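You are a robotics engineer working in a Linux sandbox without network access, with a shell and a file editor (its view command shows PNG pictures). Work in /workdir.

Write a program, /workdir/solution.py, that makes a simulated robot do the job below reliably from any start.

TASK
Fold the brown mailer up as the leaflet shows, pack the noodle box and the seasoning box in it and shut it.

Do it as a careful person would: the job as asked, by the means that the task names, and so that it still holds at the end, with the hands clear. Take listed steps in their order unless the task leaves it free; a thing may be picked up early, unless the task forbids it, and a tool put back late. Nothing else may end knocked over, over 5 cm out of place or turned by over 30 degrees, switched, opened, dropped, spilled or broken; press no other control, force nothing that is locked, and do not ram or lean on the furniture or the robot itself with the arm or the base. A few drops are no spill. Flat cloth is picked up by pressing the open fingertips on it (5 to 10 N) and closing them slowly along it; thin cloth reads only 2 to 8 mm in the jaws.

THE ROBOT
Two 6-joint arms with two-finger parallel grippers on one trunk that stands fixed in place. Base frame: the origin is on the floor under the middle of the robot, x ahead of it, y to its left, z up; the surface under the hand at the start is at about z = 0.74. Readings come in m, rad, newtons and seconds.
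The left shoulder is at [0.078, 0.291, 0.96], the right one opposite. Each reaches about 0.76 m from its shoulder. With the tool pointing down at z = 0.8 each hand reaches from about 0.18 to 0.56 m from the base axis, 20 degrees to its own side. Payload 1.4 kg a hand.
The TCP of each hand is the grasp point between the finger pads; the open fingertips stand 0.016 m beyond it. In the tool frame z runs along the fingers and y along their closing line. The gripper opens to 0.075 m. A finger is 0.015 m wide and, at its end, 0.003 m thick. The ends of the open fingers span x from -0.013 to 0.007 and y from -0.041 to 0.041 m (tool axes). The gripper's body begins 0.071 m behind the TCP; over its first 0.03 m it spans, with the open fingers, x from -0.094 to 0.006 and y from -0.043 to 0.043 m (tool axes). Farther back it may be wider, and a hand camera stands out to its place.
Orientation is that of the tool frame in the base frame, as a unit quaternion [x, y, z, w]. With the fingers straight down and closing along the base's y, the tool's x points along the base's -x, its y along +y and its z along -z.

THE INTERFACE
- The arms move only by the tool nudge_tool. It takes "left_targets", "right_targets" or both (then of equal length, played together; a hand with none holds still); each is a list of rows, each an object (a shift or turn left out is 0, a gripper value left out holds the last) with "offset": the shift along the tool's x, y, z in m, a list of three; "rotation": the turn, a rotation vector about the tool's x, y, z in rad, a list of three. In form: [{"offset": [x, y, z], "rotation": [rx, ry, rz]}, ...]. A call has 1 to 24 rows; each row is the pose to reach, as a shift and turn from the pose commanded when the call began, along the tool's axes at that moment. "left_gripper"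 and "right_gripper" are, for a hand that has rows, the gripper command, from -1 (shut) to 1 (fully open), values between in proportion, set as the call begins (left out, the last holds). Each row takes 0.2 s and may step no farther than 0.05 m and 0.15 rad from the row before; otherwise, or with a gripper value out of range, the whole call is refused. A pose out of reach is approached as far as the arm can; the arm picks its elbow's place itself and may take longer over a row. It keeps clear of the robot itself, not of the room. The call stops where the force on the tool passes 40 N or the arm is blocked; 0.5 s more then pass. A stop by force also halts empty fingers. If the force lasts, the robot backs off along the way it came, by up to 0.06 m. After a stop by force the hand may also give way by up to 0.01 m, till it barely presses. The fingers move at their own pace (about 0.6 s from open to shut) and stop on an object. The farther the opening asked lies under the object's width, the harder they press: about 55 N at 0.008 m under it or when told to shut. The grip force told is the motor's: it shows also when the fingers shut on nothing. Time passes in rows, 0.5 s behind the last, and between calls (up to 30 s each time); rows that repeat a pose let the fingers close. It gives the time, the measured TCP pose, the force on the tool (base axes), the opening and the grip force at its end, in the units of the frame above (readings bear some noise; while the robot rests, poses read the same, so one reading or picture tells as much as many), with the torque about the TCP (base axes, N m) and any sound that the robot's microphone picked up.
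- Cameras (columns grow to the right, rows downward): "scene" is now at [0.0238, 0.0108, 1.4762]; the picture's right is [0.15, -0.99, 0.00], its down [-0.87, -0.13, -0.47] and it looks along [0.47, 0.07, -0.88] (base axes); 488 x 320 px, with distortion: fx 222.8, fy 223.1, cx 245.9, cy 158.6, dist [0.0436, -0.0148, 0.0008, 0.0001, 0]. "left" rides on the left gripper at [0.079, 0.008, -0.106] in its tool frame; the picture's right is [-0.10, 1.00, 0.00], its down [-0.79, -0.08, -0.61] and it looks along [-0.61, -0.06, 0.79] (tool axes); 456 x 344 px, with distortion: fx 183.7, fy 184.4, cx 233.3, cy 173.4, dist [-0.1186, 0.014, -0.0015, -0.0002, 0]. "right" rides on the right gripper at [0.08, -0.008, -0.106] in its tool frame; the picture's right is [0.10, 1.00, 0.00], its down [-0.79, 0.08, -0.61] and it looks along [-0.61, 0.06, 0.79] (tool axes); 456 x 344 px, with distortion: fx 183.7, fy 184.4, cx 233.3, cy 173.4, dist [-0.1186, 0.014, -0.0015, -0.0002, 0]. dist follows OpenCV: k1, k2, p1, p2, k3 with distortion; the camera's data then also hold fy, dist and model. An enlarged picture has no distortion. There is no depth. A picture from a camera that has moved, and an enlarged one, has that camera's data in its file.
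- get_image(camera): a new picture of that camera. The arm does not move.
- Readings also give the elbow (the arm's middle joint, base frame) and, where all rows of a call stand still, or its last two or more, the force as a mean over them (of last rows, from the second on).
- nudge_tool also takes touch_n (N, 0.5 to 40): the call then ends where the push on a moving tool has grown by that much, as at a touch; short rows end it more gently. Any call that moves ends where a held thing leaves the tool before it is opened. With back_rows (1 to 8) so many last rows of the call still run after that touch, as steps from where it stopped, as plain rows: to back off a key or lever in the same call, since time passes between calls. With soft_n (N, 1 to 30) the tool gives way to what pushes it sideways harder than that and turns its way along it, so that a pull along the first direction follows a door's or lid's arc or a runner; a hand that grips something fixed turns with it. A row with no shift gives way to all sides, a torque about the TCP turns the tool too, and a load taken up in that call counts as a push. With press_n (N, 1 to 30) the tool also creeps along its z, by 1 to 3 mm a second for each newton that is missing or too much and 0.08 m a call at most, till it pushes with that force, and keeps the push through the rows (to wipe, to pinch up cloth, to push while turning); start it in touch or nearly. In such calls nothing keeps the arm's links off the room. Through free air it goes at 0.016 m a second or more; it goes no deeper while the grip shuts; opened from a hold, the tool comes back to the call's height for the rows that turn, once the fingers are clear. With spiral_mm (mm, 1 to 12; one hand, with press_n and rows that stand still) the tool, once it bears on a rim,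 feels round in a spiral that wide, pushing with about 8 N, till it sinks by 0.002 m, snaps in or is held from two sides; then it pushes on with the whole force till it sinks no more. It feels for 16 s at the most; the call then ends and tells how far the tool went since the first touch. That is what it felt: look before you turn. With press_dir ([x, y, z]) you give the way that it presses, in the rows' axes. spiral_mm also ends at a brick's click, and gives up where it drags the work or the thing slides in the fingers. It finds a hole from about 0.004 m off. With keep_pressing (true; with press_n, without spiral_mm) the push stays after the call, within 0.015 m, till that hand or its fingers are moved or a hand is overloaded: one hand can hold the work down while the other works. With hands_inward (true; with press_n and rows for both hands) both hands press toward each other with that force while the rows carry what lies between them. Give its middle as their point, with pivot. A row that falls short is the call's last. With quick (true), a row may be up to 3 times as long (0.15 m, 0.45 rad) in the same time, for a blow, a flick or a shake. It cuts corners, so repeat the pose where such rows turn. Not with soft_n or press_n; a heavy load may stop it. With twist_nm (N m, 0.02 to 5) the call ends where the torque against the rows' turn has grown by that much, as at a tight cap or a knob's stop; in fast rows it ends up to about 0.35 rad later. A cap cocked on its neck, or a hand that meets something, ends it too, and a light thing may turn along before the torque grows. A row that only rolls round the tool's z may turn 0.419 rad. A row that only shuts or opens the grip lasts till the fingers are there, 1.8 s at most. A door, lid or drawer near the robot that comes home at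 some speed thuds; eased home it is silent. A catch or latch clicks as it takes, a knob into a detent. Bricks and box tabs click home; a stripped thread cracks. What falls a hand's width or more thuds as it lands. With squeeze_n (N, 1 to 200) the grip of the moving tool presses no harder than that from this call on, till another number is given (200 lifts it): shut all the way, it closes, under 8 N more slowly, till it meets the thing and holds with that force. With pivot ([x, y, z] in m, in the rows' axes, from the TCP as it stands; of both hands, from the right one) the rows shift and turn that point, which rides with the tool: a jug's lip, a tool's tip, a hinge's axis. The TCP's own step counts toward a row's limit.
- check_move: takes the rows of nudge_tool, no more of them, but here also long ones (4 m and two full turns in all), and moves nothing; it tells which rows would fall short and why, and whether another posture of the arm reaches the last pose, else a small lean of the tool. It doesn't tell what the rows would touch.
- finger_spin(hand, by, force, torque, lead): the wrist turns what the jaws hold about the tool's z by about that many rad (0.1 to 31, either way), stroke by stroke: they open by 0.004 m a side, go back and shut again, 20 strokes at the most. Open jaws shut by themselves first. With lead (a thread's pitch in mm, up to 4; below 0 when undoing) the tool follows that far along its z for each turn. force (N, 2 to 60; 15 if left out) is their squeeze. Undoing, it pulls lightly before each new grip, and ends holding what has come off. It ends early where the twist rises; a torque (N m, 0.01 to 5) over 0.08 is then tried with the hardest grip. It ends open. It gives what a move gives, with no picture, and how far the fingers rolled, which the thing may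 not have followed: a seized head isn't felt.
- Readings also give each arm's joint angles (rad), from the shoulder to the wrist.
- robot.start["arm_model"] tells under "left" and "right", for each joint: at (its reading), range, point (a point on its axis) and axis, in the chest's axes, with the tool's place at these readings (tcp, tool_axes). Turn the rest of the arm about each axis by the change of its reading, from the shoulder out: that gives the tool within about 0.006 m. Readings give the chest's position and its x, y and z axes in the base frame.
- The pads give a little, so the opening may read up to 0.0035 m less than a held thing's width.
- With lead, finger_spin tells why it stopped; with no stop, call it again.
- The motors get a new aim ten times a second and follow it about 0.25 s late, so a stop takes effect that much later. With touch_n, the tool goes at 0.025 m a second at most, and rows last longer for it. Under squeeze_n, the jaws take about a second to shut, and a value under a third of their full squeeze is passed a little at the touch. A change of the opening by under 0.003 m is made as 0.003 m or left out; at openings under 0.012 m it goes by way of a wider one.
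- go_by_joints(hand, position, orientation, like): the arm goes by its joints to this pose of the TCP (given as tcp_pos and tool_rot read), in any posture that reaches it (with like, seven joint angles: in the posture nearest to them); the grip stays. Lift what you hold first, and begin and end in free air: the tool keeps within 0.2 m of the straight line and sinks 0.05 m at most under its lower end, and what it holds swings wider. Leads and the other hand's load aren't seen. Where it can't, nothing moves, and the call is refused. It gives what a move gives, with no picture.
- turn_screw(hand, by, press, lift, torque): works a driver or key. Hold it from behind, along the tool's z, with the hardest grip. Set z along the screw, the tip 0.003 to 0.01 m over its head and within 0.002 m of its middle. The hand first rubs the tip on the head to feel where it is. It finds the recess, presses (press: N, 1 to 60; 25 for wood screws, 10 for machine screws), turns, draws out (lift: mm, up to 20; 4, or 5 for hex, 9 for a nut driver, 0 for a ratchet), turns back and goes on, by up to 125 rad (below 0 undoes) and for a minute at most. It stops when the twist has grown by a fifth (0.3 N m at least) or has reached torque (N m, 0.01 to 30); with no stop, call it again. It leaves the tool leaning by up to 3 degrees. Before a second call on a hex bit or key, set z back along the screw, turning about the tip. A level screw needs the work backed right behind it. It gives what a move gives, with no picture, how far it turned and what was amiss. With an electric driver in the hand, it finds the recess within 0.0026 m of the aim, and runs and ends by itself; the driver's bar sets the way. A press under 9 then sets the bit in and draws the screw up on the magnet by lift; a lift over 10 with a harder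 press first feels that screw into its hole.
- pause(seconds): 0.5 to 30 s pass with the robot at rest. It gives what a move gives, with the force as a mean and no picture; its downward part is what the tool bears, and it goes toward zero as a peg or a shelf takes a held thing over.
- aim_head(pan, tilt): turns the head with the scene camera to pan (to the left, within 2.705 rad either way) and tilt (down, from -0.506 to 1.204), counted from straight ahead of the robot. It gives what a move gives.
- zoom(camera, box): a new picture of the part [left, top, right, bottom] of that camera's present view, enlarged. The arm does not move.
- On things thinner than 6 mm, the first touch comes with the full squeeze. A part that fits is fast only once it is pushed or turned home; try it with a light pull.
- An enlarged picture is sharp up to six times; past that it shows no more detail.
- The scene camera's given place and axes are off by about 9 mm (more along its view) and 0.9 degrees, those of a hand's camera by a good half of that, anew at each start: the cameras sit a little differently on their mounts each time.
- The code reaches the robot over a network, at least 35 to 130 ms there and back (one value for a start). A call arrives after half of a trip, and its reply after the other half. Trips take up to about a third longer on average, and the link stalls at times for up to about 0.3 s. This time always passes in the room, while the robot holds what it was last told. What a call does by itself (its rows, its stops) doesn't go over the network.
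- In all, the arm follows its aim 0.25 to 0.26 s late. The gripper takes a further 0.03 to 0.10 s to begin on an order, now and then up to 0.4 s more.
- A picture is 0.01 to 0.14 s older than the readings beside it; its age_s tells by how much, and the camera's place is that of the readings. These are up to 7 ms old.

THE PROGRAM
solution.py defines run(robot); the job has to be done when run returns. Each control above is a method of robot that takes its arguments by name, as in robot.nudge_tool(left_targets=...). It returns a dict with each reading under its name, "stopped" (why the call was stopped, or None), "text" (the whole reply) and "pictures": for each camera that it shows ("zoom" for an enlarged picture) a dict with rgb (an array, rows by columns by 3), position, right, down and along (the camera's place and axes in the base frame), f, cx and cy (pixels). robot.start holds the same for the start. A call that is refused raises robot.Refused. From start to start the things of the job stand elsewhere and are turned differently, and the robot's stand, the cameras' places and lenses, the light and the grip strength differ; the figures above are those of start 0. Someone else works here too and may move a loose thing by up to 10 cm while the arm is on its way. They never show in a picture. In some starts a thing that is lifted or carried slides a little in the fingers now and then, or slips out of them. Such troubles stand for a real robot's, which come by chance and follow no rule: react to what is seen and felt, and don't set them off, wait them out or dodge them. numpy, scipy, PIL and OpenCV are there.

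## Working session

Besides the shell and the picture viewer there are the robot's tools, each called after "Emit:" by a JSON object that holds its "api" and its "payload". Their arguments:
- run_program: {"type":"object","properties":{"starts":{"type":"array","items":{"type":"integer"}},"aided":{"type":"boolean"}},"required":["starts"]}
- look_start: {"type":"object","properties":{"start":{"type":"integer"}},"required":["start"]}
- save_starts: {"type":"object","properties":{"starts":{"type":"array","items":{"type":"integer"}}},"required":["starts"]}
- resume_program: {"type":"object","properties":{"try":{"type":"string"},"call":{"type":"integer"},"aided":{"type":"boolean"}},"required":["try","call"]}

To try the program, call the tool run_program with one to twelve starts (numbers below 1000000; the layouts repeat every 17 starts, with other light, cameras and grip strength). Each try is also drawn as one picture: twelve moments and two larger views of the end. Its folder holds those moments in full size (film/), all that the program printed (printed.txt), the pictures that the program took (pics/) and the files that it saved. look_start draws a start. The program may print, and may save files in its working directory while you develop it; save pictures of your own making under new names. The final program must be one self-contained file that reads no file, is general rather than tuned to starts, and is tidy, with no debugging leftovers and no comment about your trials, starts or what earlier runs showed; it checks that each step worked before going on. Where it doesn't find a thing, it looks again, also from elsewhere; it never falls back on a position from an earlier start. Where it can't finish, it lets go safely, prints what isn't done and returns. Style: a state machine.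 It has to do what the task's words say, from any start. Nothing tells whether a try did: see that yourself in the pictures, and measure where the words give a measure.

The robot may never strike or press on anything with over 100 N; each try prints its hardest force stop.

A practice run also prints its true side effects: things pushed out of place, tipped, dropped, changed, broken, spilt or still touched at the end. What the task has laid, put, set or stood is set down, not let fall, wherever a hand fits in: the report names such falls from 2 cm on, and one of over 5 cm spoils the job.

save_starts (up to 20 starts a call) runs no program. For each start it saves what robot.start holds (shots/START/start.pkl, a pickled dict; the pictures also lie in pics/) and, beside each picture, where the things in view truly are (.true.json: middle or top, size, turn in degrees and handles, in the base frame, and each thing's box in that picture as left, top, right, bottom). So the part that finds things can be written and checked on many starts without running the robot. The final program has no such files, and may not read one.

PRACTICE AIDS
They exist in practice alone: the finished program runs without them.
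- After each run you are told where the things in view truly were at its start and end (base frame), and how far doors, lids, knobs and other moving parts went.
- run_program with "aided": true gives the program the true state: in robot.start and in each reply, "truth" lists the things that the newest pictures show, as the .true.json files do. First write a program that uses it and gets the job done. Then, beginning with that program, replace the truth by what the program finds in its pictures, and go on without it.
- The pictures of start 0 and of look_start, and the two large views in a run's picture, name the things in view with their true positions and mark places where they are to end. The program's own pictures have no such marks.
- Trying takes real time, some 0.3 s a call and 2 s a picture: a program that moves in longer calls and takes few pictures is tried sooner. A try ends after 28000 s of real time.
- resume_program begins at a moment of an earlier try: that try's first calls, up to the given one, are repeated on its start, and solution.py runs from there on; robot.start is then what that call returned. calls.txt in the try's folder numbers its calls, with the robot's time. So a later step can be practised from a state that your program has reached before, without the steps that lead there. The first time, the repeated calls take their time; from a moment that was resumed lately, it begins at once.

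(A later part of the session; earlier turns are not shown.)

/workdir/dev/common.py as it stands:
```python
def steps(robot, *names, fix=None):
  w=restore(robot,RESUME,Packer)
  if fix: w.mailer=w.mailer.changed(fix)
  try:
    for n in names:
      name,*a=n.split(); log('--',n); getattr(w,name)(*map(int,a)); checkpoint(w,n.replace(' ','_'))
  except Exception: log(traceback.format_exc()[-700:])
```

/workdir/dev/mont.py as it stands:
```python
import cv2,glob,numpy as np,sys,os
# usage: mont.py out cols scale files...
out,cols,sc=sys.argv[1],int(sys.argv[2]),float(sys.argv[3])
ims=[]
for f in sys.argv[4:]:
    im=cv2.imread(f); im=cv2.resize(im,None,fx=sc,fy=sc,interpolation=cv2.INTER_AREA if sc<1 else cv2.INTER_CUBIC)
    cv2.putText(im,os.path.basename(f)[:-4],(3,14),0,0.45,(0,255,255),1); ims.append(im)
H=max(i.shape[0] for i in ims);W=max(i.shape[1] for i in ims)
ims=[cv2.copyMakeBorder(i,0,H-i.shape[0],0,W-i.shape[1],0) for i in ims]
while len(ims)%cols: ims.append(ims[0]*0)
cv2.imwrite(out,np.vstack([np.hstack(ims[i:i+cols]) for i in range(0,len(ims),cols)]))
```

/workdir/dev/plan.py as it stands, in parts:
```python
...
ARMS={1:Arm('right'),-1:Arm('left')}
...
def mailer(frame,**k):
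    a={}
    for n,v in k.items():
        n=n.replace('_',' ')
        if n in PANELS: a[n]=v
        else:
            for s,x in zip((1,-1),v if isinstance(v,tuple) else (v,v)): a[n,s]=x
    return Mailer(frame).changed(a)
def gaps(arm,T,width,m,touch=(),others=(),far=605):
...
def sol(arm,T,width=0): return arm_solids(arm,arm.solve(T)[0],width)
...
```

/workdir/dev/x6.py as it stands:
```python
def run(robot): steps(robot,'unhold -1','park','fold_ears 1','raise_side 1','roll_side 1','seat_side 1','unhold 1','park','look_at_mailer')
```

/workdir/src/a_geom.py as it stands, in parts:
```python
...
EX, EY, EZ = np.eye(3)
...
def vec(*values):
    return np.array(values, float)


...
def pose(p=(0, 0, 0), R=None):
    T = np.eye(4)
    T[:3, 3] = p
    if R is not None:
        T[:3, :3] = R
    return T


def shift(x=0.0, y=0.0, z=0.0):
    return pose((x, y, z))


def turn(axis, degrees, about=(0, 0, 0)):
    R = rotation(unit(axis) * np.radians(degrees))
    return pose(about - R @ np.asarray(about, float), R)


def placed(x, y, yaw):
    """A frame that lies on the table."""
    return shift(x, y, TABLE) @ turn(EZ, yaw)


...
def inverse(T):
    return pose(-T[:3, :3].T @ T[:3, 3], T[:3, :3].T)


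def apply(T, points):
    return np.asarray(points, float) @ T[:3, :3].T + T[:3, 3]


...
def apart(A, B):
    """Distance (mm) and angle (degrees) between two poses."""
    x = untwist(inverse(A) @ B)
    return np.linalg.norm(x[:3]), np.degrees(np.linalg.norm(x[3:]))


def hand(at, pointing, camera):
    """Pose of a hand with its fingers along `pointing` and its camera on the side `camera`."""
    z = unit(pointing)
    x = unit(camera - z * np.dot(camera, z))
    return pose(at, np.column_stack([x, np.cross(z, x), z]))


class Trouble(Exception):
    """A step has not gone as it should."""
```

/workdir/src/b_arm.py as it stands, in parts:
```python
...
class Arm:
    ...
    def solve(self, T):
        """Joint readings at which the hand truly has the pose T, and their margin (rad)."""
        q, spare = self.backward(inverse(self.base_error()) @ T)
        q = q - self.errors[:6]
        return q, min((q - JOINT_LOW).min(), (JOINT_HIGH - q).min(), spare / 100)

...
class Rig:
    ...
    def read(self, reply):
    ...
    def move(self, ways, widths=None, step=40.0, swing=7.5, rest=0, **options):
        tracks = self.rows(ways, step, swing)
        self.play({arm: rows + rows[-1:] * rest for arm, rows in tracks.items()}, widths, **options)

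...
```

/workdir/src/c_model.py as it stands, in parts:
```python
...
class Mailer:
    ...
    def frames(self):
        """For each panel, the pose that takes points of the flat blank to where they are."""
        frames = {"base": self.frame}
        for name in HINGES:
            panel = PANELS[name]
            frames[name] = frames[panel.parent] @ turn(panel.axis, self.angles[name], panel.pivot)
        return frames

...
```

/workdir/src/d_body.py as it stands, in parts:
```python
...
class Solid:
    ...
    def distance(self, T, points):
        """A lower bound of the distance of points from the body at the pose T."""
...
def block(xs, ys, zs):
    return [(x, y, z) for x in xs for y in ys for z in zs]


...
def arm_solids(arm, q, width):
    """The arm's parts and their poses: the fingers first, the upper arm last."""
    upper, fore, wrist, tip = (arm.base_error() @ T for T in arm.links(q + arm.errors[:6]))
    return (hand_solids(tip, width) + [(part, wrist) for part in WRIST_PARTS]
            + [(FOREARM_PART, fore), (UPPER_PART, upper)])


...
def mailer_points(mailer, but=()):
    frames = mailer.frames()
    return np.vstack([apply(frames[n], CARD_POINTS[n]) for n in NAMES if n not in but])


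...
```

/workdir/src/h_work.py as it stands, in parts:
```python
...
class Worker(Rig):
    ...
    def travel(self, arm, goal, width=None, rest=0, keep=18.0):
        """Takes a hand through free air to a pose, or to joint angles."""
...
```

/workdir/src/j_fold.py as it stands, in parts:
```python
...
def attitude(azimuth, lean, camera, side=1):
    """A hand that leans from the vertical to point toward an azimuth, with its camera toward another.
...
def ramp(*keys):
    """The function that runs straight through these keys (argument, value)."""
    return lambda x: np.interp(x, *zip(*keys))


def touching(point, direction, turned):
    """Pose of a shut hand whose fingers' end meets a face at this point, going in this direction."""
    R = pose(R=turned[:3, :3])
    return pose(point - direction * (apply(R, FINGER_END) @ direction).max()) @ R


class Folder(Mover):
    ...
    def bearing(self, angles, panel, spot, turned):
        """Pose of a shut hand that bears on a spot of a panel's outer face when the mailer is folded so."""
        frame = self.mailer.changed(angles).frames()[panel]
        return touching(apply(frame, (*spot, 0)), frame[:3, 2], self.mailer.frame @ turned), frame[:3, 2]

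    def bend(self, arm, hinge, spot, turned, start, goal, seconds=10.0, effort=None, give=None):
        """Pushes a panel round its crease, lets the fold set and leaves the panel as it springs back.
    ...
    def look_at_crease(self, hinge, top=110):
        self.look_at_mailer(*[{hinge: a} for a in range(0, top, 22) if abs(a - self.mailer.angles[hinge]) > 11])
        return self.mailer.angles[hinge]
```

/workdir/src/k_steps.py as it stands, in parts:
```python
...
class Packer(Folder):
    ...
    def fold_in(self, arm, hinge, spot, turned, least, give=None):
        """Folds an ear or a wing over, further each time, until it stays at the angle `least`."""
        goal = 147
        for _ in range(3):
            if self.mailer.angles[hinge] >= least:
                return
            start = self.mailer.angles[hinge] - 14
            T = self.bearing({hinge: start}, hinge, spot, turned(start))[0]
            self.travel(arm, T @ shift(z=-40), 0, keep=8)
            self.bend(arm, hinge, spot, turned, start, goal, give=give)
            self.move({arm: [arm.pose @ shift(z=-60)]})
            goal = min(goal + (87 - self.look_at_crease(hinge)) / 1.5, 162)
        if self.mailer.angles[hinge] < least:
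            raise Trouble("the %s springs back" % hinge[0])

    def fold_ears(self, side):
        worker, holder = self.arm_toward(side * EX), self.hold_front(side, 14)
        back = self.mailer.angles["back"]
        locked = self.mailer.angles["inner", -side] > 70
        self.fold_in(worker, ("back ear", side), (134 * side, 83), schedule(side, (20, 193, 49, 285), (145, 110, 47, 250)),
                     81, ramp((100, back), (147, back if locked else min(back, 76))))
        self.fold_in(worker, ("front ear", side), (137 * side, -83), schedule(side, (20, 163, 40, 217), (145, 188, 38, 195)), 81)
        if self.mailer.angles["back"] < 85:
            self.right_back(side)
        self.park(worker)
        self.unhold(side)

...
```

```bash
cd /workdir && cat dev/lk.py dev/load.py dev/build.py dev/dry.py dev/l.sh; python3 dev/lk.py 050_start0 344 350
```

```text
# lk.py RUN call... : overlays of the logged looks (model before the fit)
exec(open('/workdir/dev/load.py').read())
def looks(run):
    f=open(glob.glob(f'/workdir/runs/{run}*/looks.pkl')[0],'rb'); out=[]
    while True:
        try: out.append(pickle.load(f))
        except EOFError: return out
def pics(L):
    P=[]
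    for d in L[1]:
        p=Picture(d,d['eye']); p.covered=d['covered']; P.append(p)
    return P
if __name__=='__main__' and len(sys.argv)>2:
    ims=[]
    for L in looks(sys.argv[1]):
        if str(L[0]) in sys.argv[2:]:
            for p in pics(L): ims.append(overlay(p,Mailer(L[2],L[3]),1.5))
    grid(ims,2)
import glob,pickle,json,sys,os,time
for f in sorted(glob.glob('/workdir/src/*.py')): exec(compile(open(f).read(),f,'exec'))
np.set_printoptions(precision=2,suppress=True,linewidth=200)
def overlay(pic,m=None,scale=2,mask=True):
    im=cv2.resize(pic.rgb[:,:,::-1],None,fx=scale,fy=scale,interpolation=cv2.INTER_CUBIC).copy()
    if mask:
        cs,_=cv2.findContours(cv2.resize(pic.covered,None,fx=scale,fy=scale),cv2.RETR_LIST,cv2.CHAIN_APPROX_NONE); cv2.drawContours(im,cs,-1,(255,255,0),1)
    if m is not None:
        e=Edges(m,pic)
        for p,r in zip(e.pixels,e.rim): cv2.circle(im,tuple(((p+.5)*scale-.5).round().astype(int)),1,(0,0,255) if r else (0,255,0),-1)
    return im
def grid(ims,cols,out='/tmp/a.png'):
    h=max(i.shape[0] for i in ims);w=max(i.shape[1] for i in ims)
    ims=[cv2.copyMakeBorder(i,0,h-i.shape[0],0,w-i.shape[1],cv2.BORDER_CONSTANT) for i in ims]
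    while len(ims)%cols: ims.append(np.zeros_like(ims[0]))
    cv2.imwrite(out,np.vstack([np.hstack(ims[i:i+cols]) for i in range(0,len(ims),cols)]))
class Fake:
    def __init__(s,i): s.start=pickle.load(open(f'/workdir/shots/{i}/start.pkl','rb'))
def true_things(i):
    T={}
    for f in glob.glob(f'/workdir/shots/{i}/pics/*.true.json'):
        for t in json.load(open(f))['things']: T[t['name']]=t
    return T
_cwd=os.getcwd(); os.chdir('/tmp'); exec(open('/workdir/dev/hooks.py').read()); os.chdir(_cwd)
def log(*a): print(*a)
def loadck(f):
    _classes(); n,ang,e=pickle.load(open(f,'rb')); return _dec(e,{})
def runpic(f):
    d=json.load(open(f[:-4]+'.json')); d={k:np.array(v) if isinstance(v,list) else v for k,v in d.items()}; d['rgb']=cv2.imread(f)[:,:,::-1].copy(); return d
np.set_printoptions(precision=2)
# build.py EXPERIMENT [checkpoint.pkl]
import sys,glob,base64,zlib,pickle
s=''.join(open(f).read() for f in sorted(glob.glob('/workdir/src/*.py')))+open('/workdir/dev/hooks.py').read()
if len(sys.argv)>2:
    b=open(sys.argv[2],'rb').read(); s+='RESUME = %r\n'%base64.b64encode(zlib.compress(b)).decode(); print('resume at call',pickle.loads(b)[0])
s+=open('/workdir/dev/common.py').read()+open('/workdir/dev/%s.py'%sys.argv[1]).read()
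compile(s,'solution.py','exec'); open('/workdir/solution.py','w').write(s)
# dry run of solution.py: ideal arms, no pictures
import os,sys,types; os.chdir('/tmp'); G={}; exec(compile(open('/workdir/solution.py').read(),'solution.py','exec'),G); np=G['np']
G['log']=print; G['say']=lambda *a,**k:None; G['checkpoint']=lambda *a:None
n=[0,0]
def play(s,tracks,widths=None,**o):
    n[0]+=1; n[1]+=max(map(len,tracks.values()))
    for a,r in tracks.items(): a.aimed=a.joints=r[-1]
    for a,w in (widths or {}).items(): a.width=max(w,3.0) if 'squeeze_n' not in o else 52.0
G['Rig'].play=play; G['Rig'].read=lambda s,r:None
G['Arm'].push=property(lambda s:np.array([0,0,-20.]))
G['Arm'].pushing=lambda s,T,f:T
G['Worker'].look_at_mailer=lambda s,*a,**k:None
G['Worker'].look_at_box=lambda s,n:s.boxes[n]
G['Worker'].hand_picture=lambda s,a:None; G['Worker'].scene=lambda s,*a,**k:None
G['find_box']=lambda name,*a,**k:W[0].boxes[name]
W=[]; _r=G['restore']
def restore(*a): W.append(_r(*a)); return W[0]
G['restore']=restore
class R:
    start={}; Refused=Exception
    def __getattr__(s,n): return lambda **k:{'text':''}
G['run'](R()); print('calls',n[0],'rows',n[1])
cd /workdir; d=$(ls -d runs/* | tail -1); echo $d; grep -v -E '^ *(~|\^|self\.|File|raise|Traceback|name,)' $d/log.txt | sed -e 's/ t0 / /' -e 's/the commanded pose is now the measured one//' -e 's/(the readings are from after the stop);//' -e "s/ \(${1:-zz}\)=[0-9-]*//g" -e 's/  */ /g' -e 's/\[ /[/g' -e 's/\. / /g' -e 's/\.\]/]/g' | cut -c1-210
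```

View /tmp/a.png

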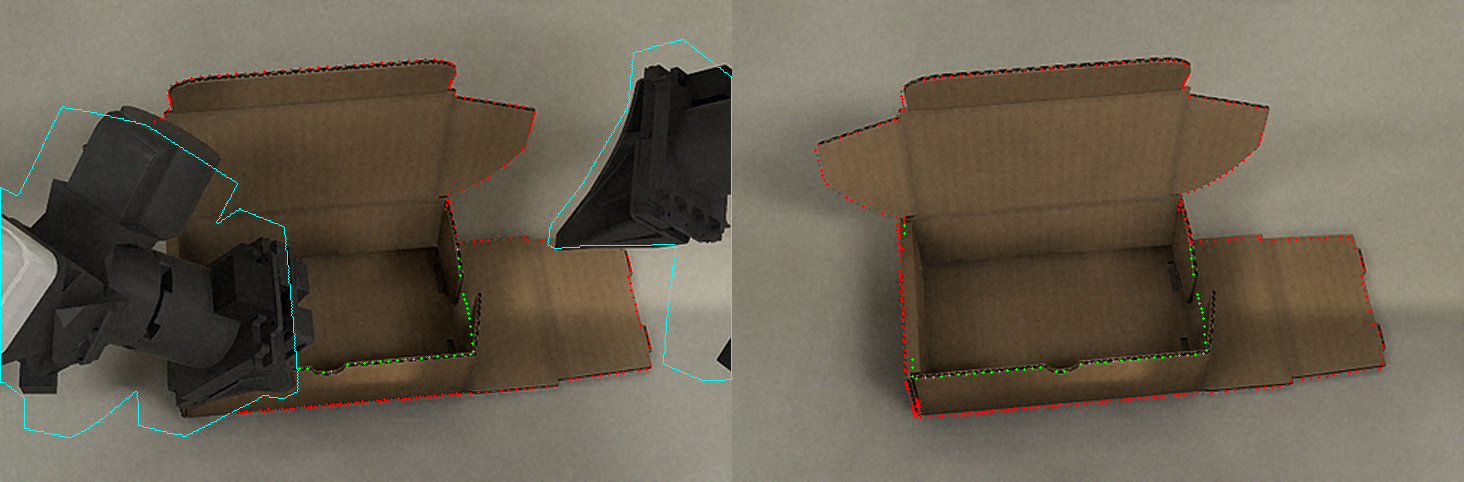

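```bash
cd /workdir && python3 - <<'E'
import re
p='src/k_steps.py'; s=open(p).read()
old=s[s.index("        goal = 147\n"):s.index("    def fold_ears")]
new='''        rest = self.look_at_crease(hinge)
        for goal in (156, 161, 166):
            if rest >= least:
                return
            T = self.bearing({hinge: rest - 14}, hinge, spot, turned(rest - 14))[0]
            self.travel(arm, T @ shift(z=-40), 0, keep=8)
            self.bend(arm, hinge, spot, turned, rest - 14, goal, give=give)
            self.move({arm: [arm.pose @ shift(z=-60)]})
            rest = self.look_at_crease(hinge)
        if rest < least:
            raise Trouble("the %s springs back" % hinge[0])

'''
s=s.replace(old,new).replace("                     81, ramp(","                     85, ramp(").replace("(145, 188, 38, 195)), 81)","(145, 188, 38, 195)), 85)")
open(p,'w').write(s)
E
echo "def run(robot): steps(robot,'fold_ears 1','raise_side 1','roll_side 1','seat_side 1','unhold 1','park','look_at_mailer')" > dev/x6.py; python3 dev/build.py x6 runs/050_start0/ck_park.pkl
```

```text
resume at call 328
```

Emit:
{"api": "resume_program", "payload": {"try": "050_start0", "call": 328, "aided": true}}

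```text
start 0: the program ran to its end; ended at 962 s after 95 calls; force stops 0; side effects: none; picture: runs/051_start0/film.png
truly, at the start (base frame, m): brown mailer middle [0.408, -0.043, 0.741], turned -27.0 degrees; noodle box middle [0.5, 0.472, 0.751], turned 47.0 degrees; brown mailer inside top [0.41, -0.039, 0.743], turned -27.0 degrees; seasoning box middle [0.326, -0.277, 0.749], turned 115.0 degrees; brown mailer front wall middle [0.367, -0.123, 0.741], turned to 0.0 degrees (shut 90.0, open 0.0); brown mailer left front ear middle [0.26, -0.066, 0.741], turned to -0.0 degrees (shut 90.0, open 0.0); brown mailer left outer wall middle [0.293, 0.017, 0.741], turned to -0.0 degrees (shut 90.0, open 0.0); brown mailer left back ear middle [0.342, 0.092, 0.741], turned to 0.0 degrees (shut 90.0, open 0.0); brown mailer left lid wing middle [0.393, 0.168, 0.741], turned to 0.0 degrees (shut 90.0, open 0.0); brown mailer left wall top middle [0.262, 0.033, 0.741], turned to -0.0 degrees (shut 90.0, open 0.0); brown mailer left inner wall middle [0.231, 0.049, 0.741], turned to -0.0 degrees (shut 90.0, open 0.0); brown mailer right front ear middle [0.475, -0.178, 0.741], turned to -0.0 degrees (shut 90.0, open 0.0); brown mailer back wall middle [0.45, 0.038, 0.741], turned to -0.0 degrees (shut 90.0, open 0.0); brown mailer right outer wall middle [0.524, -0.103, 0.741], turned to -0.0 degrees (shut 90.0, open 0.0); brown mailer lid middle [0.491, 0.117, 0.741], turned to -0.0 degrees (shut 90.0, open 0.0); brown mailer right wall top middle [0.554, -0.119, 0.741], turned to 0.0 degrees (shut 90.0, open 0.0)
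truly, at the end (base frame, m): brown mailer middle [0.377, -0.01, 0.741], turned -84.0 degrees; noodle box middle [0.464, 0.47, 0.751], turned 1.0 degrees; brown mailer inside top [0.381, -0.009, 0.743], turned -84.0 degrees; seasoning box middle [0.32, -0.453, 0.749], turned 180.0 degrees
truly, parts that move: brown mailer front wall turns from 90 (shut) to 0 (open) degrees: 0 at the start, 0 to 90.9 on the way, 89.8 at the end; brown mailer left front ear turns from 90 (shut) to 0 (open) degrees: -0 at the start, -0 to -0 on the way, -0 at the end; brown mailer left outer wall turns from 90 (shut) to 0 (open) degrees: -0 at the start, -0 to 89.6 on the way, 89.6 at the end; brown mailer left back ear turns from 90 (shut) to 0 (open) degrees: 0 at the start, 0 to 89.5 on the way, 89.5 at the end; brown mailer left lid wing turns from 90 (shut) to 0 (open) degrees: 0 at the start, 0 to 1.2 on the way, 1 at the end; brown mailer left wall top turns from 90 (shut) to 0 (open) degrees: -0 at the start, -0 to 91.1 on the way, 91 at the end; brown mailer left inner wall turns from 90 (shut) to 0 (open) degrees: -0 at the start, -0 to 88.4 on the way, 88.4 at the end; brown mailer right front ear turns from 90 (shut) to 0 (open) degrees: -0 at the start, -0 to 163.1 on the way, 89.5 at the end
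```

```bash
cd /workdir && bash dev/l.sh 'T\|Lid\|Lw\|Lbe\|Li\|Lo\|Lt' | tail -60
```

```text
-- fold_ears 1
 look#330 0.92 n237 off[3 1] 0.3/90/91
#332 773s pinch l [-24.3 -59.8 40.6] P[0 0 -2] w3 M[377, -9, 742] y-85.0 B=88 F=90 Rbe=59 Rfe=86
 look#334 0.97 n212 off[2 1] 0.4 Rbe=59/59/90/91
#343 791s bend ('back ear', 1) 156 short -2.8 r [61.2 40.5 30.2] P[-4 6 -6] w0 M[377, -9, 742] y-85.0 B=88 F=90 Rbe=155 Rfe=86
#344 801s held r [60.8 40.9 30 ] P[-2 4 -3] w0 M[377, -9, 742] y-84.0 B=88 F=90 Rbe=156 Rfe=86
 look#347 0.93 n196 off[3 1] -0.6 Rfe=86/70 Rbe=95/93/90/91
 look#348 0.92 n193 off[3 1] -0.6 Rfe=70/70/90/91
#357 818s bend ('front ear', 1) 156 short -6.9 r [60.3 -43.1 22 ] P[-1 -1 -0] w0 M[377, -9, 742] y-85.0 B=88 F=90 Rbe=93 Rfe=163
#358 829s held r [60.1 -43.2 22.3] P[0 -1 1] w0 M[377, -9, 742] y-85.0 B=88 F=90 Rbe=93 Rfe=163
 look#361 0.91 n192 off[2 0] 0.4 Rfe=99/98/90/91
 look#367 0.90 n302 off[2 1] 0.3/90/91
== checkpoint fold_ears_1 call 367 t 846 M[377, -12, 741] y-85.0 
-- raise_side 1
 look#369 0.91 n239 off[2 1] 0.3/90/91
#371 856s pinch l [-24.3 -60.6 41.2] P[-0 0 -2] w3 M[376, -12, 741] y-85.0 B=88 F=90 Rbe=93 Rfe=98
#373 861s tilted l [-30.2 -59.2 47.4] P[-4 -0 5] w3 M[375, -11, 750] y-85.0 t5 B=88 F=90 Rbe=93 Rfe=98
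#375 863s beside 12.0 r [243.6 -39.5 13.1] P[-3 1 -1] w0 M[376, -11, 750] y-85.0 t5 B=88 F=90 Rbe=93 Rfe=98
#376 865s under r [214.2 -42 4.3] P[-4 2 -1] w0 M[375, -11, 750] y-85.0 t5 B=88 F=90 Rbe=93 Rfe=98
#377 867s level r [215.4 -35.5 15.6] P[-2 -1 2] w0 l [-26.7 -60 41.1] P[8 1 -25] w3 M[375, -8, 742] y-84.0 B=88 F=91 Rbe=93 Rfe=98 Ri=4 Ro=7 Rt=4
#378 870s raised r [129.4 -41.5 49.3] P[-6 2 -3] w0 M[375, -8, 741] y-84.0 B=88 F=91 Rbe=93 Rfe=98 Ri=1 Ro=55 Rt=1
#379 872s bend ('outer', 1) 96 short 1.7 r [97.5 -38 50.6] P[-3 1 1] w0 M[375, -8, 742] y-84.0 B=88 F=91 Rbe=93 Rfe=98 Ro=86
#380 873s bend ('outer', 1) 96 short -0.9 r [94.9 -37.3 50.5] P[-1 1 2] w0 M[375, -8, 742] y-84.0 B=88 F=91 Rbe=93 Rfe=98 Ro=89
#381 880s held r [94.7 -37.4 50.8] P[-0 1 2] w0 M[375, -9, 742] y-84.0 B=88 F=91 Rbe=93 Rfe=98 Ro=90
 look#385 0.97 n215 off[3 1] -0.2 Ro=49/50 Rt=0/1 Ri=1/1/90/91
== checkpoint raise_side_1 call 385 t 886 M[375, -10, 742] y-84.0 B=88 F=91 Rbe=93 Rfe=98 Ro=50
-- roll_side 1
#388 895s top 35 r [97.9 -13.9 66.6] P[-6 4 -3] w44 M[375, -10, 742] y-84.0 B=88 F=91 Rbe=96 Rfe=98 Ri=11 Ro=91 Rt=25
#389 897s top 65 r [89.6 -13.9 58.4] P[-4 2 -4] w44 M[375, -10, 742] y-84.0 B=88 F=91 Rbe=96 Rfe=98 Ri=11 Ro=91 Rt=56
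#390 898s top 92 r [86.5 -14.3 45.4] P[-5 2 -5] w44 M[375, -10, 741] y-84.0 B=88 F=91 Rbe=96 Rfe=98 Ri=10 Ro=90 Rt=91
#391 900s close 41 r [84 -13.3 42.8] P[-6 2 -6] w41 M[375, -10, 741] y-84.0 B=88 F=91 Rbe=95 Rfe=97 Ri=13 Ro=90 Rt=99
#392 902s close 37 r [82 -13.1 38.5] P[-2 -1 -1] w38 M[375, -10, 742] y-84.0 B=88 F=91 Rbe=95 Rfe=97 Ri=28 Ro=90 Rt=99
 !! #393 stopped in row 5 (right hand): the held thing left the tool; 
#394 906s close 33 r [82.4 -13.5 33 ] P[-5 2 -4] w34 M[375, -10, 742] y-84.0 B=88 F=91 Rbe=94 Rfe=96 Ri=42 Ro=90 Rt=99
 !! #395 stopped in row 3 (right hand): the held thing left the tool; 
#396 908s close 29 r [84.8 -10.3 27.2] P[-5 6 -9] w28 M[376, -10, 742] y-84.0 B=88 F=91 Rbe=93 Rfe=94 Ri=55 Ro=90 Rt=99
#397 909s rock 0 r [86.3 -8.4 25.3] P[-4 10 -18] w24 M[376, -9, 741] y-84.0 B=88 F=90 Rbe=93 Rfe=94 Ri=62 Ro=90 Rt=97
#398 910s rock 8 r [90.1 -6.8 25.1] P[-8 13 -25] w20 M[376, -9, 741] y-84.0 B=88 F=90 Rbe=90 Rfe=90 Ri=71 Ro=89 Rt=92
#399 912s rock -2 r [86.1 -7.2 24.3] P[-2 1 -5] w21 M[376, -9, 741] y-84.0 B=88 F=90 Rbe=91 Rfe=91 Ri=78 Ro=90 Rt=86
#400 913s rock 8 r [92.1 -6.5 24.9] P[-8 11 -22] w13 M[376, -9, 741] y-84.0 B=88 F=90 Rbe=90 Rfe=90 Ri=102 Ro=89 Rt=72
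#401 915s rock -2 r [92.9 -6.9 24.4] P[-3 2 -5] w9 M[376, -9, 742] y-84.0 B=88 F=90 Rbe=90 Rfe=90 Ri=110 Ro=90 Rt=70
#402 917s rock 8 r [94.2 -5.6 24.3] P[-5 7 -14] w11 M[377, -9, 742] y-84.0 B=88 F=90 Rbe=90 Rfe=90 Ri=110 Ro=90 Rt=67
#403 918s rock -2 r [93.1 -7 23.4] P[-2 -3 2] w9 M[377, -9, 742] y-84.0 B=88 F=90 Rbe=90 Rfe=90 Ri=104 Ro=90 Rt=76
 look#408 0.87 n200 off[2 1] 0.2 Rfe=97/90 Rbe=94/90 Ro=90/90 Rt=87/79 Ri=90/100/90/91
#408 926s rolled r [561.4 -260.3 223 ] P[-2 -0 9] w29 M[377, -10, 742] y-84.0 B=88 F=90 Rbe=90 Rfe=90 Ri=100 Ro=90 Rt=79
== checkpoint roll_side_1 call 408 t 926 M[377, -10, 742] y-84.0 B=88 F=90 Rbe=90 Rfe=90 Ri=100 Ro=90 Rt=79
-- seat_side 1
 !! #412 heard: click, click
#412 940s seat 10 [1.8 -1.1 6.9] r [88.6 -5.4 65.4] P[2 5 -16] w0 M[377, -10, 741] y-84.0 B=89 F=90 Rbe=90 Rfe=90 Ri=98 Ro=90 Rt=81
#413 941s seat 22 [-0.6 -1 18.8] r [91.5 -4.7 63.8] P[2 2 -27] w0 M[377, -10, 741] y-84.0 B=89 F=90 Rbe=90 Rfe=90 Ri=90 Ro=90 Rt=90
#415 945s let go r [84.8 -23.3 115.6] P[1 -4 5] w0 M[377, -10, 742] y-84.0 B=89 F=90 Rbe=90 Rfe=90 Ri=90 Ro=90 Rt=89
== checkpoint seat_side_1 call 415 t 945 M[377, -10, 742] y-84.0 B=89 F=90 Rbe=90 Rfe=90 Ri=90 Ro=90 Rt=89
-- unhold 1
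 look#420 0.88 n226 off[2 1] -0.1 Rfe=97/90 Rbe=94/90/90/91
== checkpoint unhold_1 call 420 t 955 M[377, -10, 741] y-84.0 B=89 F=90 Rbe=90 Rfe=90 Ri=90 Ro=90 Rt=89
-- park
== checkpoint park call 422 t 962 M[377, -10, 741] y-84.0 
-- look_at_mailer
 look#423 0.84 n282 off[2 1] -0.1 Rfe=96/90 Rbe=93/90/90/91
== checkpoint look_at_mailer call 423 t 962 M[377, -10, 741] y-84.0 
```

```bash
cd /workdir; ls runs/00*/pics | head -40; python3 -c "
import json
for t in json.load(open('shots/0/pics/000_scene.true.json'))['things']:
    if 'wall' not in t['name'] and 'ear' not in t['name']: print(t)
" | cut -c1-700
```

```text
runs/002_start8/pics:
000_left.json
000_left.png
000_right.json
000_right.png
000_scene.json
000_scene.png
001_zoom.json
001_zoom.png
002_zoom.json
002_zoom.png
003_zoom.json
003_zoom.png
004_zoom.json
004_zoom.png
005_zoom.json
005_zoom.png
006_zoom.json
006_zoom.png

runs/003_start8/pics:
000_left.json
000_left.png
000_right.json
000_right.png
000_scene.json
000_scene.png
006_scene.json
006_scene.png
007_zoom.json
007_zoom.png
008_right.json
008_right.png
010_scene.json
010_scene.png
011_zoom.json
011_zoom.png
012_right.json
012_right.png
014_scene.json
{'name': 'brown mailer', 'centre': [0.408, -0.043, 0.741], 'size': [0.196, 0.118, 0.003], 'yaw': -27.0, 'tilt': 0, 'foot_top_z': [0.74, 0.743], 'box': [249, 134, 303, 188]}
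{'name': 'noodle box', 'centre': [0.5, 0.472, 0.751], 'size': [0.13, 0.054, 0.022], 'yaw': 47.0, 'tilt': 0, 'foot_top_z': [0.74, 0.762], 'box': [139, 107, 167, 137]}
{'name': 'brown mailer inside', 'top': [0.41, -0.039, 0.743], 'size': [0.152, 0.091], 'yaw': -27.0}
{'name': 'seasoning box', 'centre': [0.326, -0.277, 0.749], 'size': [0.08, 0.048, 0.018], 'yaw': 115.0, 'tilt': 0, 'foot_top_z': [0.74, 0.758], 'box': [328, 179, 357, 198]}
{'name': 'brown mailer left lid wing', 'centre': [0.393, 0.168, 0.741], 'handles': [[0.379, 0.189, 0.741]], 'moves': 'turns', 'axis': [0.46, 0.89, 0.0], 'pivot': [0.413, 0.155, 0.741], 'now': 0.0, 'shut_open': [90.0, 0.0], 'box': [210, 144, 236, 163]}
{'name': 'brown mailer lid', 'centre': [0.491, 0.117, 0.741], 'moves': 'turns', 'axis': [0.89, -0.46, 0.0], 'pivot': [0.464, 0.066, 0.741], 'now': -0.0, 'shut_open': [90.0, 0.0], 'box': [214, 115, 263, 159]}
```

```bash
cd /workdir && python3 dev/mont.py /tmp/m1.png 3 1 runs/002_start8/pics/00[1-6]_zoom.png
```

```text
(no output)
```

View /tmp/m1.png

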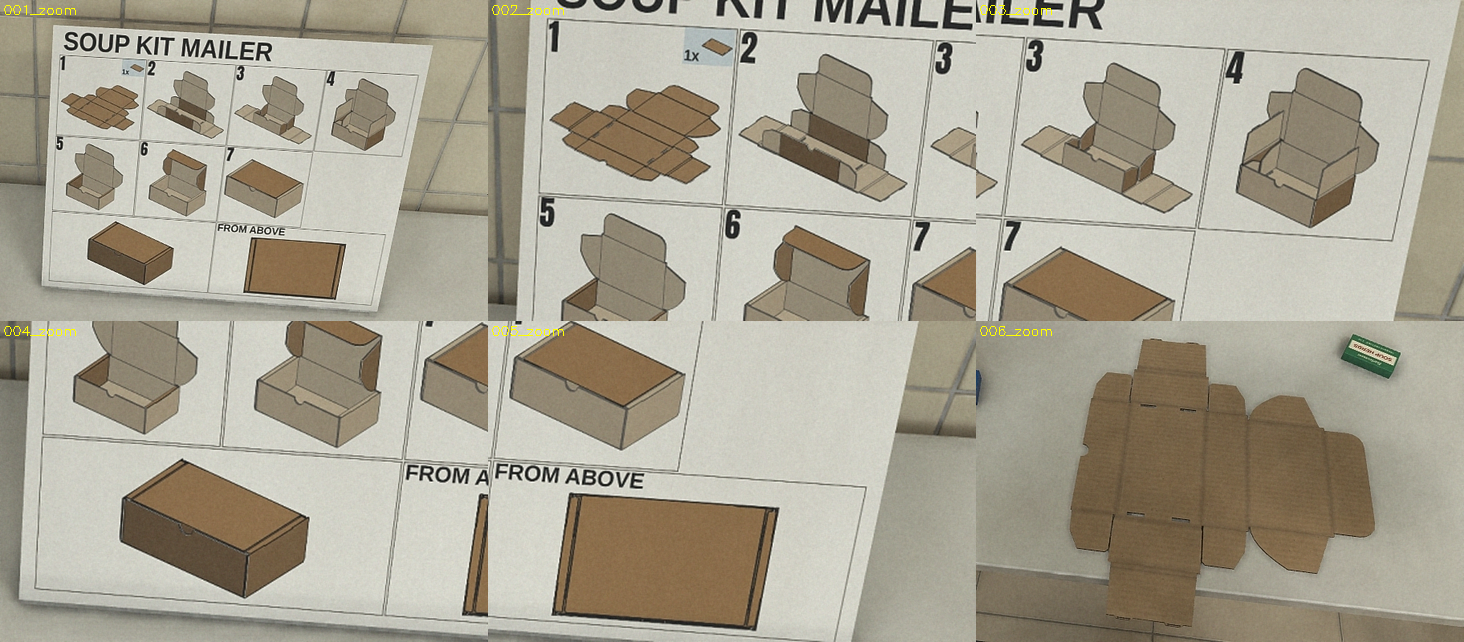

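```bash
cd /workdir && cat > /tmp/p1.py <<'E'
exec(open('/workdir/dev/plan.py').read())
import itertools
for X0 in (385,):
  M=placed(X0,0,-90); m=mailer(M,front=90,back=90,flap=24,front_ear=90,back_ear=90,outer=90,top=90,inner=90)
  res=[]
  for lean,tilt,off,y0 in itertools.product((-8,0,10,20),(0,8,14,20),(0,),(0,6,12)):
    for cam in (1,-1):
      s=1; arm=ARMS[s]
      G=turn(EY,s*lean,(0,0,5))@hand(vec(off,0,6),-EZ,cam*s*EX)
      worst=np.full(3,99.)
      for z,w in ((3,54),(3,66),(25,48),(25,60),(50,54),(76,54)):
        B=M@shift(0,y0,z)@turn(EX,tilt,(0,-27,0))
        g=gaps(arm,B@G,w,m); worst=np.minimum(worst,g[[0,1,3]])
      res.append((worst[1],lean,tilt,off,y0,cam,worst))
  res.sort(key=lambda r:-min(r[0],r[-1][0]))
  for r in res[:14]: print(r[1:])
E
python3 /tmp/p1.py
```

```text
(0, 14, 0, 12, 1, array([38.5 ,  2.06, 30.18]))
(-8, 8, 0, 6, 1, array([20.73, -0.64, 27.23]))
(0, 14, 0, 6, 1, array([39.  , -2.91, 30.18]))
(10, 14, 0, 6, 1, array([51.44, -3.35, 28.78]))
(-8, 8, 0, 12, 1, array([19.89, -3.53, 27.23]))
(-8, 14, 0, 12, 1, array([27.37, -3.74, 25.47]))
(20, 14, 0, 6, 1, array([62.94, -4.36, 26.66]))
(-8, 8, 0, 0, 1, array([21.52, -4.42, 27.23]))
(0, 8, 0, 0, 1, array([32.55, -4.56, 32.03]))
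(0, 20, 0, 12, 1, array([45.47, -5.76, 28.03]))
(10, 20, 0, 12, 1, array([58.14, -6.03, 26.68]))
(10, 14, 0, 12, 1, array([50.95, -6.12, 28.78]))
(-8, 14, 0, 6, 1, array([27.95, -6.58, 25.47]))
(20, 20, 0, 12, 1, array([62.16, -6.79, 24.62]))
```

```bash
cd /workdir && cat > /tmp/p1.py <<'E'
exec(open('/workdir/dev/plan.py').read())
from scipy.optimize import differential_evolution
s=1; arm=ARMS[s]
def ev(v,cam,P,M,detail=False):
    lean,tilt,off,y0,x0,yaw=v
    G=turn(EY,s*lean,(off,0,6))@hand(vec(off,0,6),-EZ,cam*s*EX)
    worst=99; out=[]
    for z,w in ((3,64),(25,58),(50,54),(76,54)):
        B=M@shift(x0,y0,z)@turn(EZ,yaw)@turn(EX,tilt,(0,-27,0))
        q,mg=arm.solve(B@G); S=arm_solids(arm,q,w)
        g=[sd.distance(F,P) for sd,F in S]
        c=apply(inverse(M)@B,block((-65,65),(-27,27),(0,22)))
        wall=min(84-abs(c[:,0]).max(),52-abs(c[:,1]).max())+5
        worst=min(worst,min(g),np.degrees(mg)*2,wall+4); out.append((int(np.argmin(g)),round(min(g),1)))
    return (worst,out) if detail else -worst
for yawM in (-90,-115,-135):
  M=placed(385,0,yawM); m=mailer(M,front=90,back=90,flap=24,front_ear=90,back_ear=90,outer=90,top=90,inner=90); P=mailer_points(m,but=['base']+[(n,k) for n in ('front ear','back ear') for k in (1,-1)])
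  for cam in (1,-1):
    r=differential_evolution(ev,[(-35,35),(0,25),(-40,40),(-10,14),(-14,14),(-20,20)],args=(cam,P,M),maxiter=22,popsize=8,seed=0,polish=False)
    print(yawM,cam,r.x.round(0),ev(r.x,cam,P,M,True))
E
time python3 /tmp/p1.py
```

```text
-90 1 [-0. 14. -4. 14. -1. -2.] (np.float64(4.609060744520249), [(7, np.float64(4.6)), (7, np.float64(4.6)), (7, np.float64(4.6)), (3, np.float64(7.5))])
-90 -1 [-19.  19.  16.  13. -12.  19.] (np.float64(-0.8971118115040709), [(3, np.float64(-0.0)), (7, np.float64(2.1)), (7, np.float64(-0.7)), (1, np.float64(-0.1))])
-115 1 [ 2. 12. -6. 13.  1. -0.] (np.float64(6.468945349752413), [(1, np.float64(6.5)), (3, np.float64(8.8)), (3, np.float64(10.5)), (3, np.float64(7.4))])
-115 -1 [30. 24. 38. -6. 10. 20.] (np.float64(-7.536429254195546), [(1, np.float64(-7.5)), (3, np.float64(-6.9)), (1, np.float64(-7.3)), (1, np.float64(-7.3))])
-135 1 [  2.  12. -15.  14.   5.   1.] (np.float64(6.348822651914826), [(3, np.float64(6.3)), (3, np.float64(8.8)), (3, np.float64(10.5)), (3, np.float64(7.3))])
-135 -1 [33. 23. 38. 10.  7. 20.] (np.float64(-52.43877574077476), [(4, np.float64(-10.4)), (4, np.float64(-15.4)), (4, np.float64(-16.8)), (4, np.float64(-16.6))])
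real	0m32.547s
user	0m32.619s
sys	0m0.082s
```

```bash
cd /workdir && cat > /tmp/p2.py <<'E'
exec(open('/workdir/dev/plan.py').read())
from scipy.optimize import differential_evolution
M=placed(395,0,-90); s=1; arm=ARMS[s]; oth=ARMS[-s]
def mk(w,lid): return mailer(M,front=90,back=90,flap=24,lid=lid,front_ear=90,back_ear=90,outer=90,top=90,inner=90,wing=(w,0))
m0=mk(0,0); wall=inverse(M)@m0.frames()['front']
H=M@pose(apply(wall,(-26*s,-98,1.5)))@attitude(180,47,0,-s); O=sol(oth,H,3)
print('holder',gaps(oth,H,3,m0,touch=['front']))
def ev(v,w,lid,spot,prev,detail=False):
    m=mk(w,lid); F=m.frames()['wing',s]
    T=touching(apply(F,(*spot,0)),F[:3,2],M@attitude(*v,s))
    g=gaps(arm,T,0,m,touch=[('wing',s)],others=[O])
    c=min(g[0]*1.2,g[1],g[2]+9,g[3],g[4]*.8,14)
    if prev is not None: c-=0.03*apart(attitude(*v,s),attitude(*prev,s))[1]
    return g if detail else -c
for spot in ((125,166),):
  prev=None
  for w,lid in ((152,-8),(125,-4),(90,0),(45,8),(-8,8)):
    r=differential_evolution(ev,[(60,260),(20,85),(90,450)],args=(w,lid,spot,prev),maxiter=14,popsize=10,seed=0,polish=False); prev=r.x
    print(spot,w,r.x.round(0),ev(r.x,w,lid,spot,None,True),flush=True)
E
time python3 /tmp/p2.py
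```

```text
holder [44.59 19.63  1.5  41.17 99.  ]
(125, 166) 152 [116.  71. 267.] [19.51 14.55 99.   40.14 35.94]
(125, 166) 125 [116.  72. 267.] [14.02 26.49 33.29 35.51 40.2 ]
(125, 166) 90 [116.  71. 265.] [12.88 29.99  5.13 28.88 41.92]
(125, 166) 45 [145.  64. 259.] [35.17 26.87  4.98 40.27 99.  ]
(125, 166) -8 [111.  69. 206.] [15.3  30.99  5.37 40.73 49.92]
real	0m8.905s
user	0m8.923s
sys	0m0.076s
```

```bash
cd /workdir && sed -i 's/    if prev is not None/    c=min(c,14+100*(T[:3,2]@F[:3,2]-0.22))\n    if prev is not None/' /tmp/p2.py && sed -i 's/g\[2\]+9/g[2]+12/' /tmp/p2.py && cat >> /tmp/p2.py <<'E'
for keys in ([(0,200,58,290),(60,160,60,275),(110,125,62,268),(150,116,66,267)],):
  A=np.array(keys)
  for w,lid in ((-8,8),(20,10),(45,8),(70,4),(90,0),(110,-2),(125,-4),(152,-8)):
    v=[np.interp(w,A[:,0],A[:,i]) for i in (1,2,3)]; print(w,np.round(v),ev(v,w,lid,(125,166),None,True))
E
python3 /tmp/p2.py
```

```text
holder [44.59 19.63  1.5  41.17 99.  ]
(125, 166) 152 [116.  71. 267.] [19.51 14.55 99.   40.14 35.94]
(125, 166) 125 [116.  72. 267.] [14.02 26.49 33.29 35.51 40.2 ]
(125, 166) 90 [115.  70. 264.] [15.17 29.85  4.99 33.03 40.15]
(125, 166) 45 [146.  66. 273.] [35.19 26.18  4.34 40.24 99.  ]
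(125, 166) -8 [205.  20. 195.] [22.12 24.96  1.93 16.9  99.  ]
-8 [200.  58. 290.] [ -5.72  29.34   4.84 -51.1   99.  ]
20 [187.  59. 285.] [29.47 26.78  7.47 11.9  99.  ]
45 [170.  60. 279.] [31.04 24.34  7.5  41.29 99.  ]
70 [153.  60. 274.] [41.63 25.75  8.3  40.57 92.06]
90 [139.  61. 271.] [30.71 28.73 11.54 45.07 78.81]
110 [125.  62. 268.] [25.48 30.38 17.56 44.24 51.95]
125 [122.  64. 268.] [25.85 26.04 23.11 43.18 40.28]
152 [116.  66. 267.] [28.21 14.8  25.61 40.25 40.02]
```

```bash
cd /workdir && python3 - <<'E'
s=open('/tmp/p2.py').read()
s=s[:s.index('for spot in')]+'''
for keys in ([(0,182,55,340),(45,165,60,285),(110,125,62,268),(150,116,66,267)],[(0,182,50,300),(45,165,58,280),(110,125,62,268),(150,116,66,267)]):
  A=np.array(keys)
  for w,lid in ((-14,0),(0,8),(20,10),(45,8),(70,4),(90,0),(110,-2),(152,-8),(160,-8)):
    v=[np.interp(w,A[:,0],A[:,i]) for i in (1,2,3)]; print(w,np.round(v),ev(v,w,lid,(125,166),None,True))
'''
exec(s)
E
```

```text
holder [44.59 19.63  1.5  41.17 99.  ]
-14 [182.  55. 340.] [33.25 26.9  -2.38 13.54 99.  ]
0 [182.  55. 340.] [33.23 25.61  1.78 28.79 99.  ]
20 [174.  57. 316.] [32.11 27.16  5.28 40.12 99.  ]
45 [165.  60. 285.] [32.84 25.45  7.87 40.64 99.  ]
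70 [150.  61. 278.] [38.56 24.87  8.91 41.23 92.09]
90 [137.  61. 273.] [29.69 29.9  11.79 40.68 78.82]
110 [125.  62. 268.] [25.48 30.38 17.56 44.24 51.95]
152 [116.  66. 267.] [28.21 14.8  25.61 40.25 40.02]
160 [116.  66. 267.] [29.3  12.09 21.61 42.41 36.57]
-14 [182.  50. 300.] [36.62 27.96 -2.04 -2.27 99.  ]
0 [182.  50. 300.] [38.16 27.58  2.62 12.86 99.  ]
20 [174.  54. 291.] [35.61 28.27  4.81 41.03 99.  ]
45 [165.  58. 280.] [34.69 24.99  7.26 40.54 99.  ]
70 [150.  60. 275.] [39.34 25.11  8.33 41.42 92.09]
90 [137.  61. 272.] [30.08 29.33 11.55 40.52 78.83]
110 [125.  62. 268.] [25.48 30.38 17.56 44.24 51.95]
152 [116.  66. 267.] [28.21 14.8  25.61 40.25 40.02]
160 [116.  66. 267.] [29.3  12.09 21.61 42.41 36.57]
```

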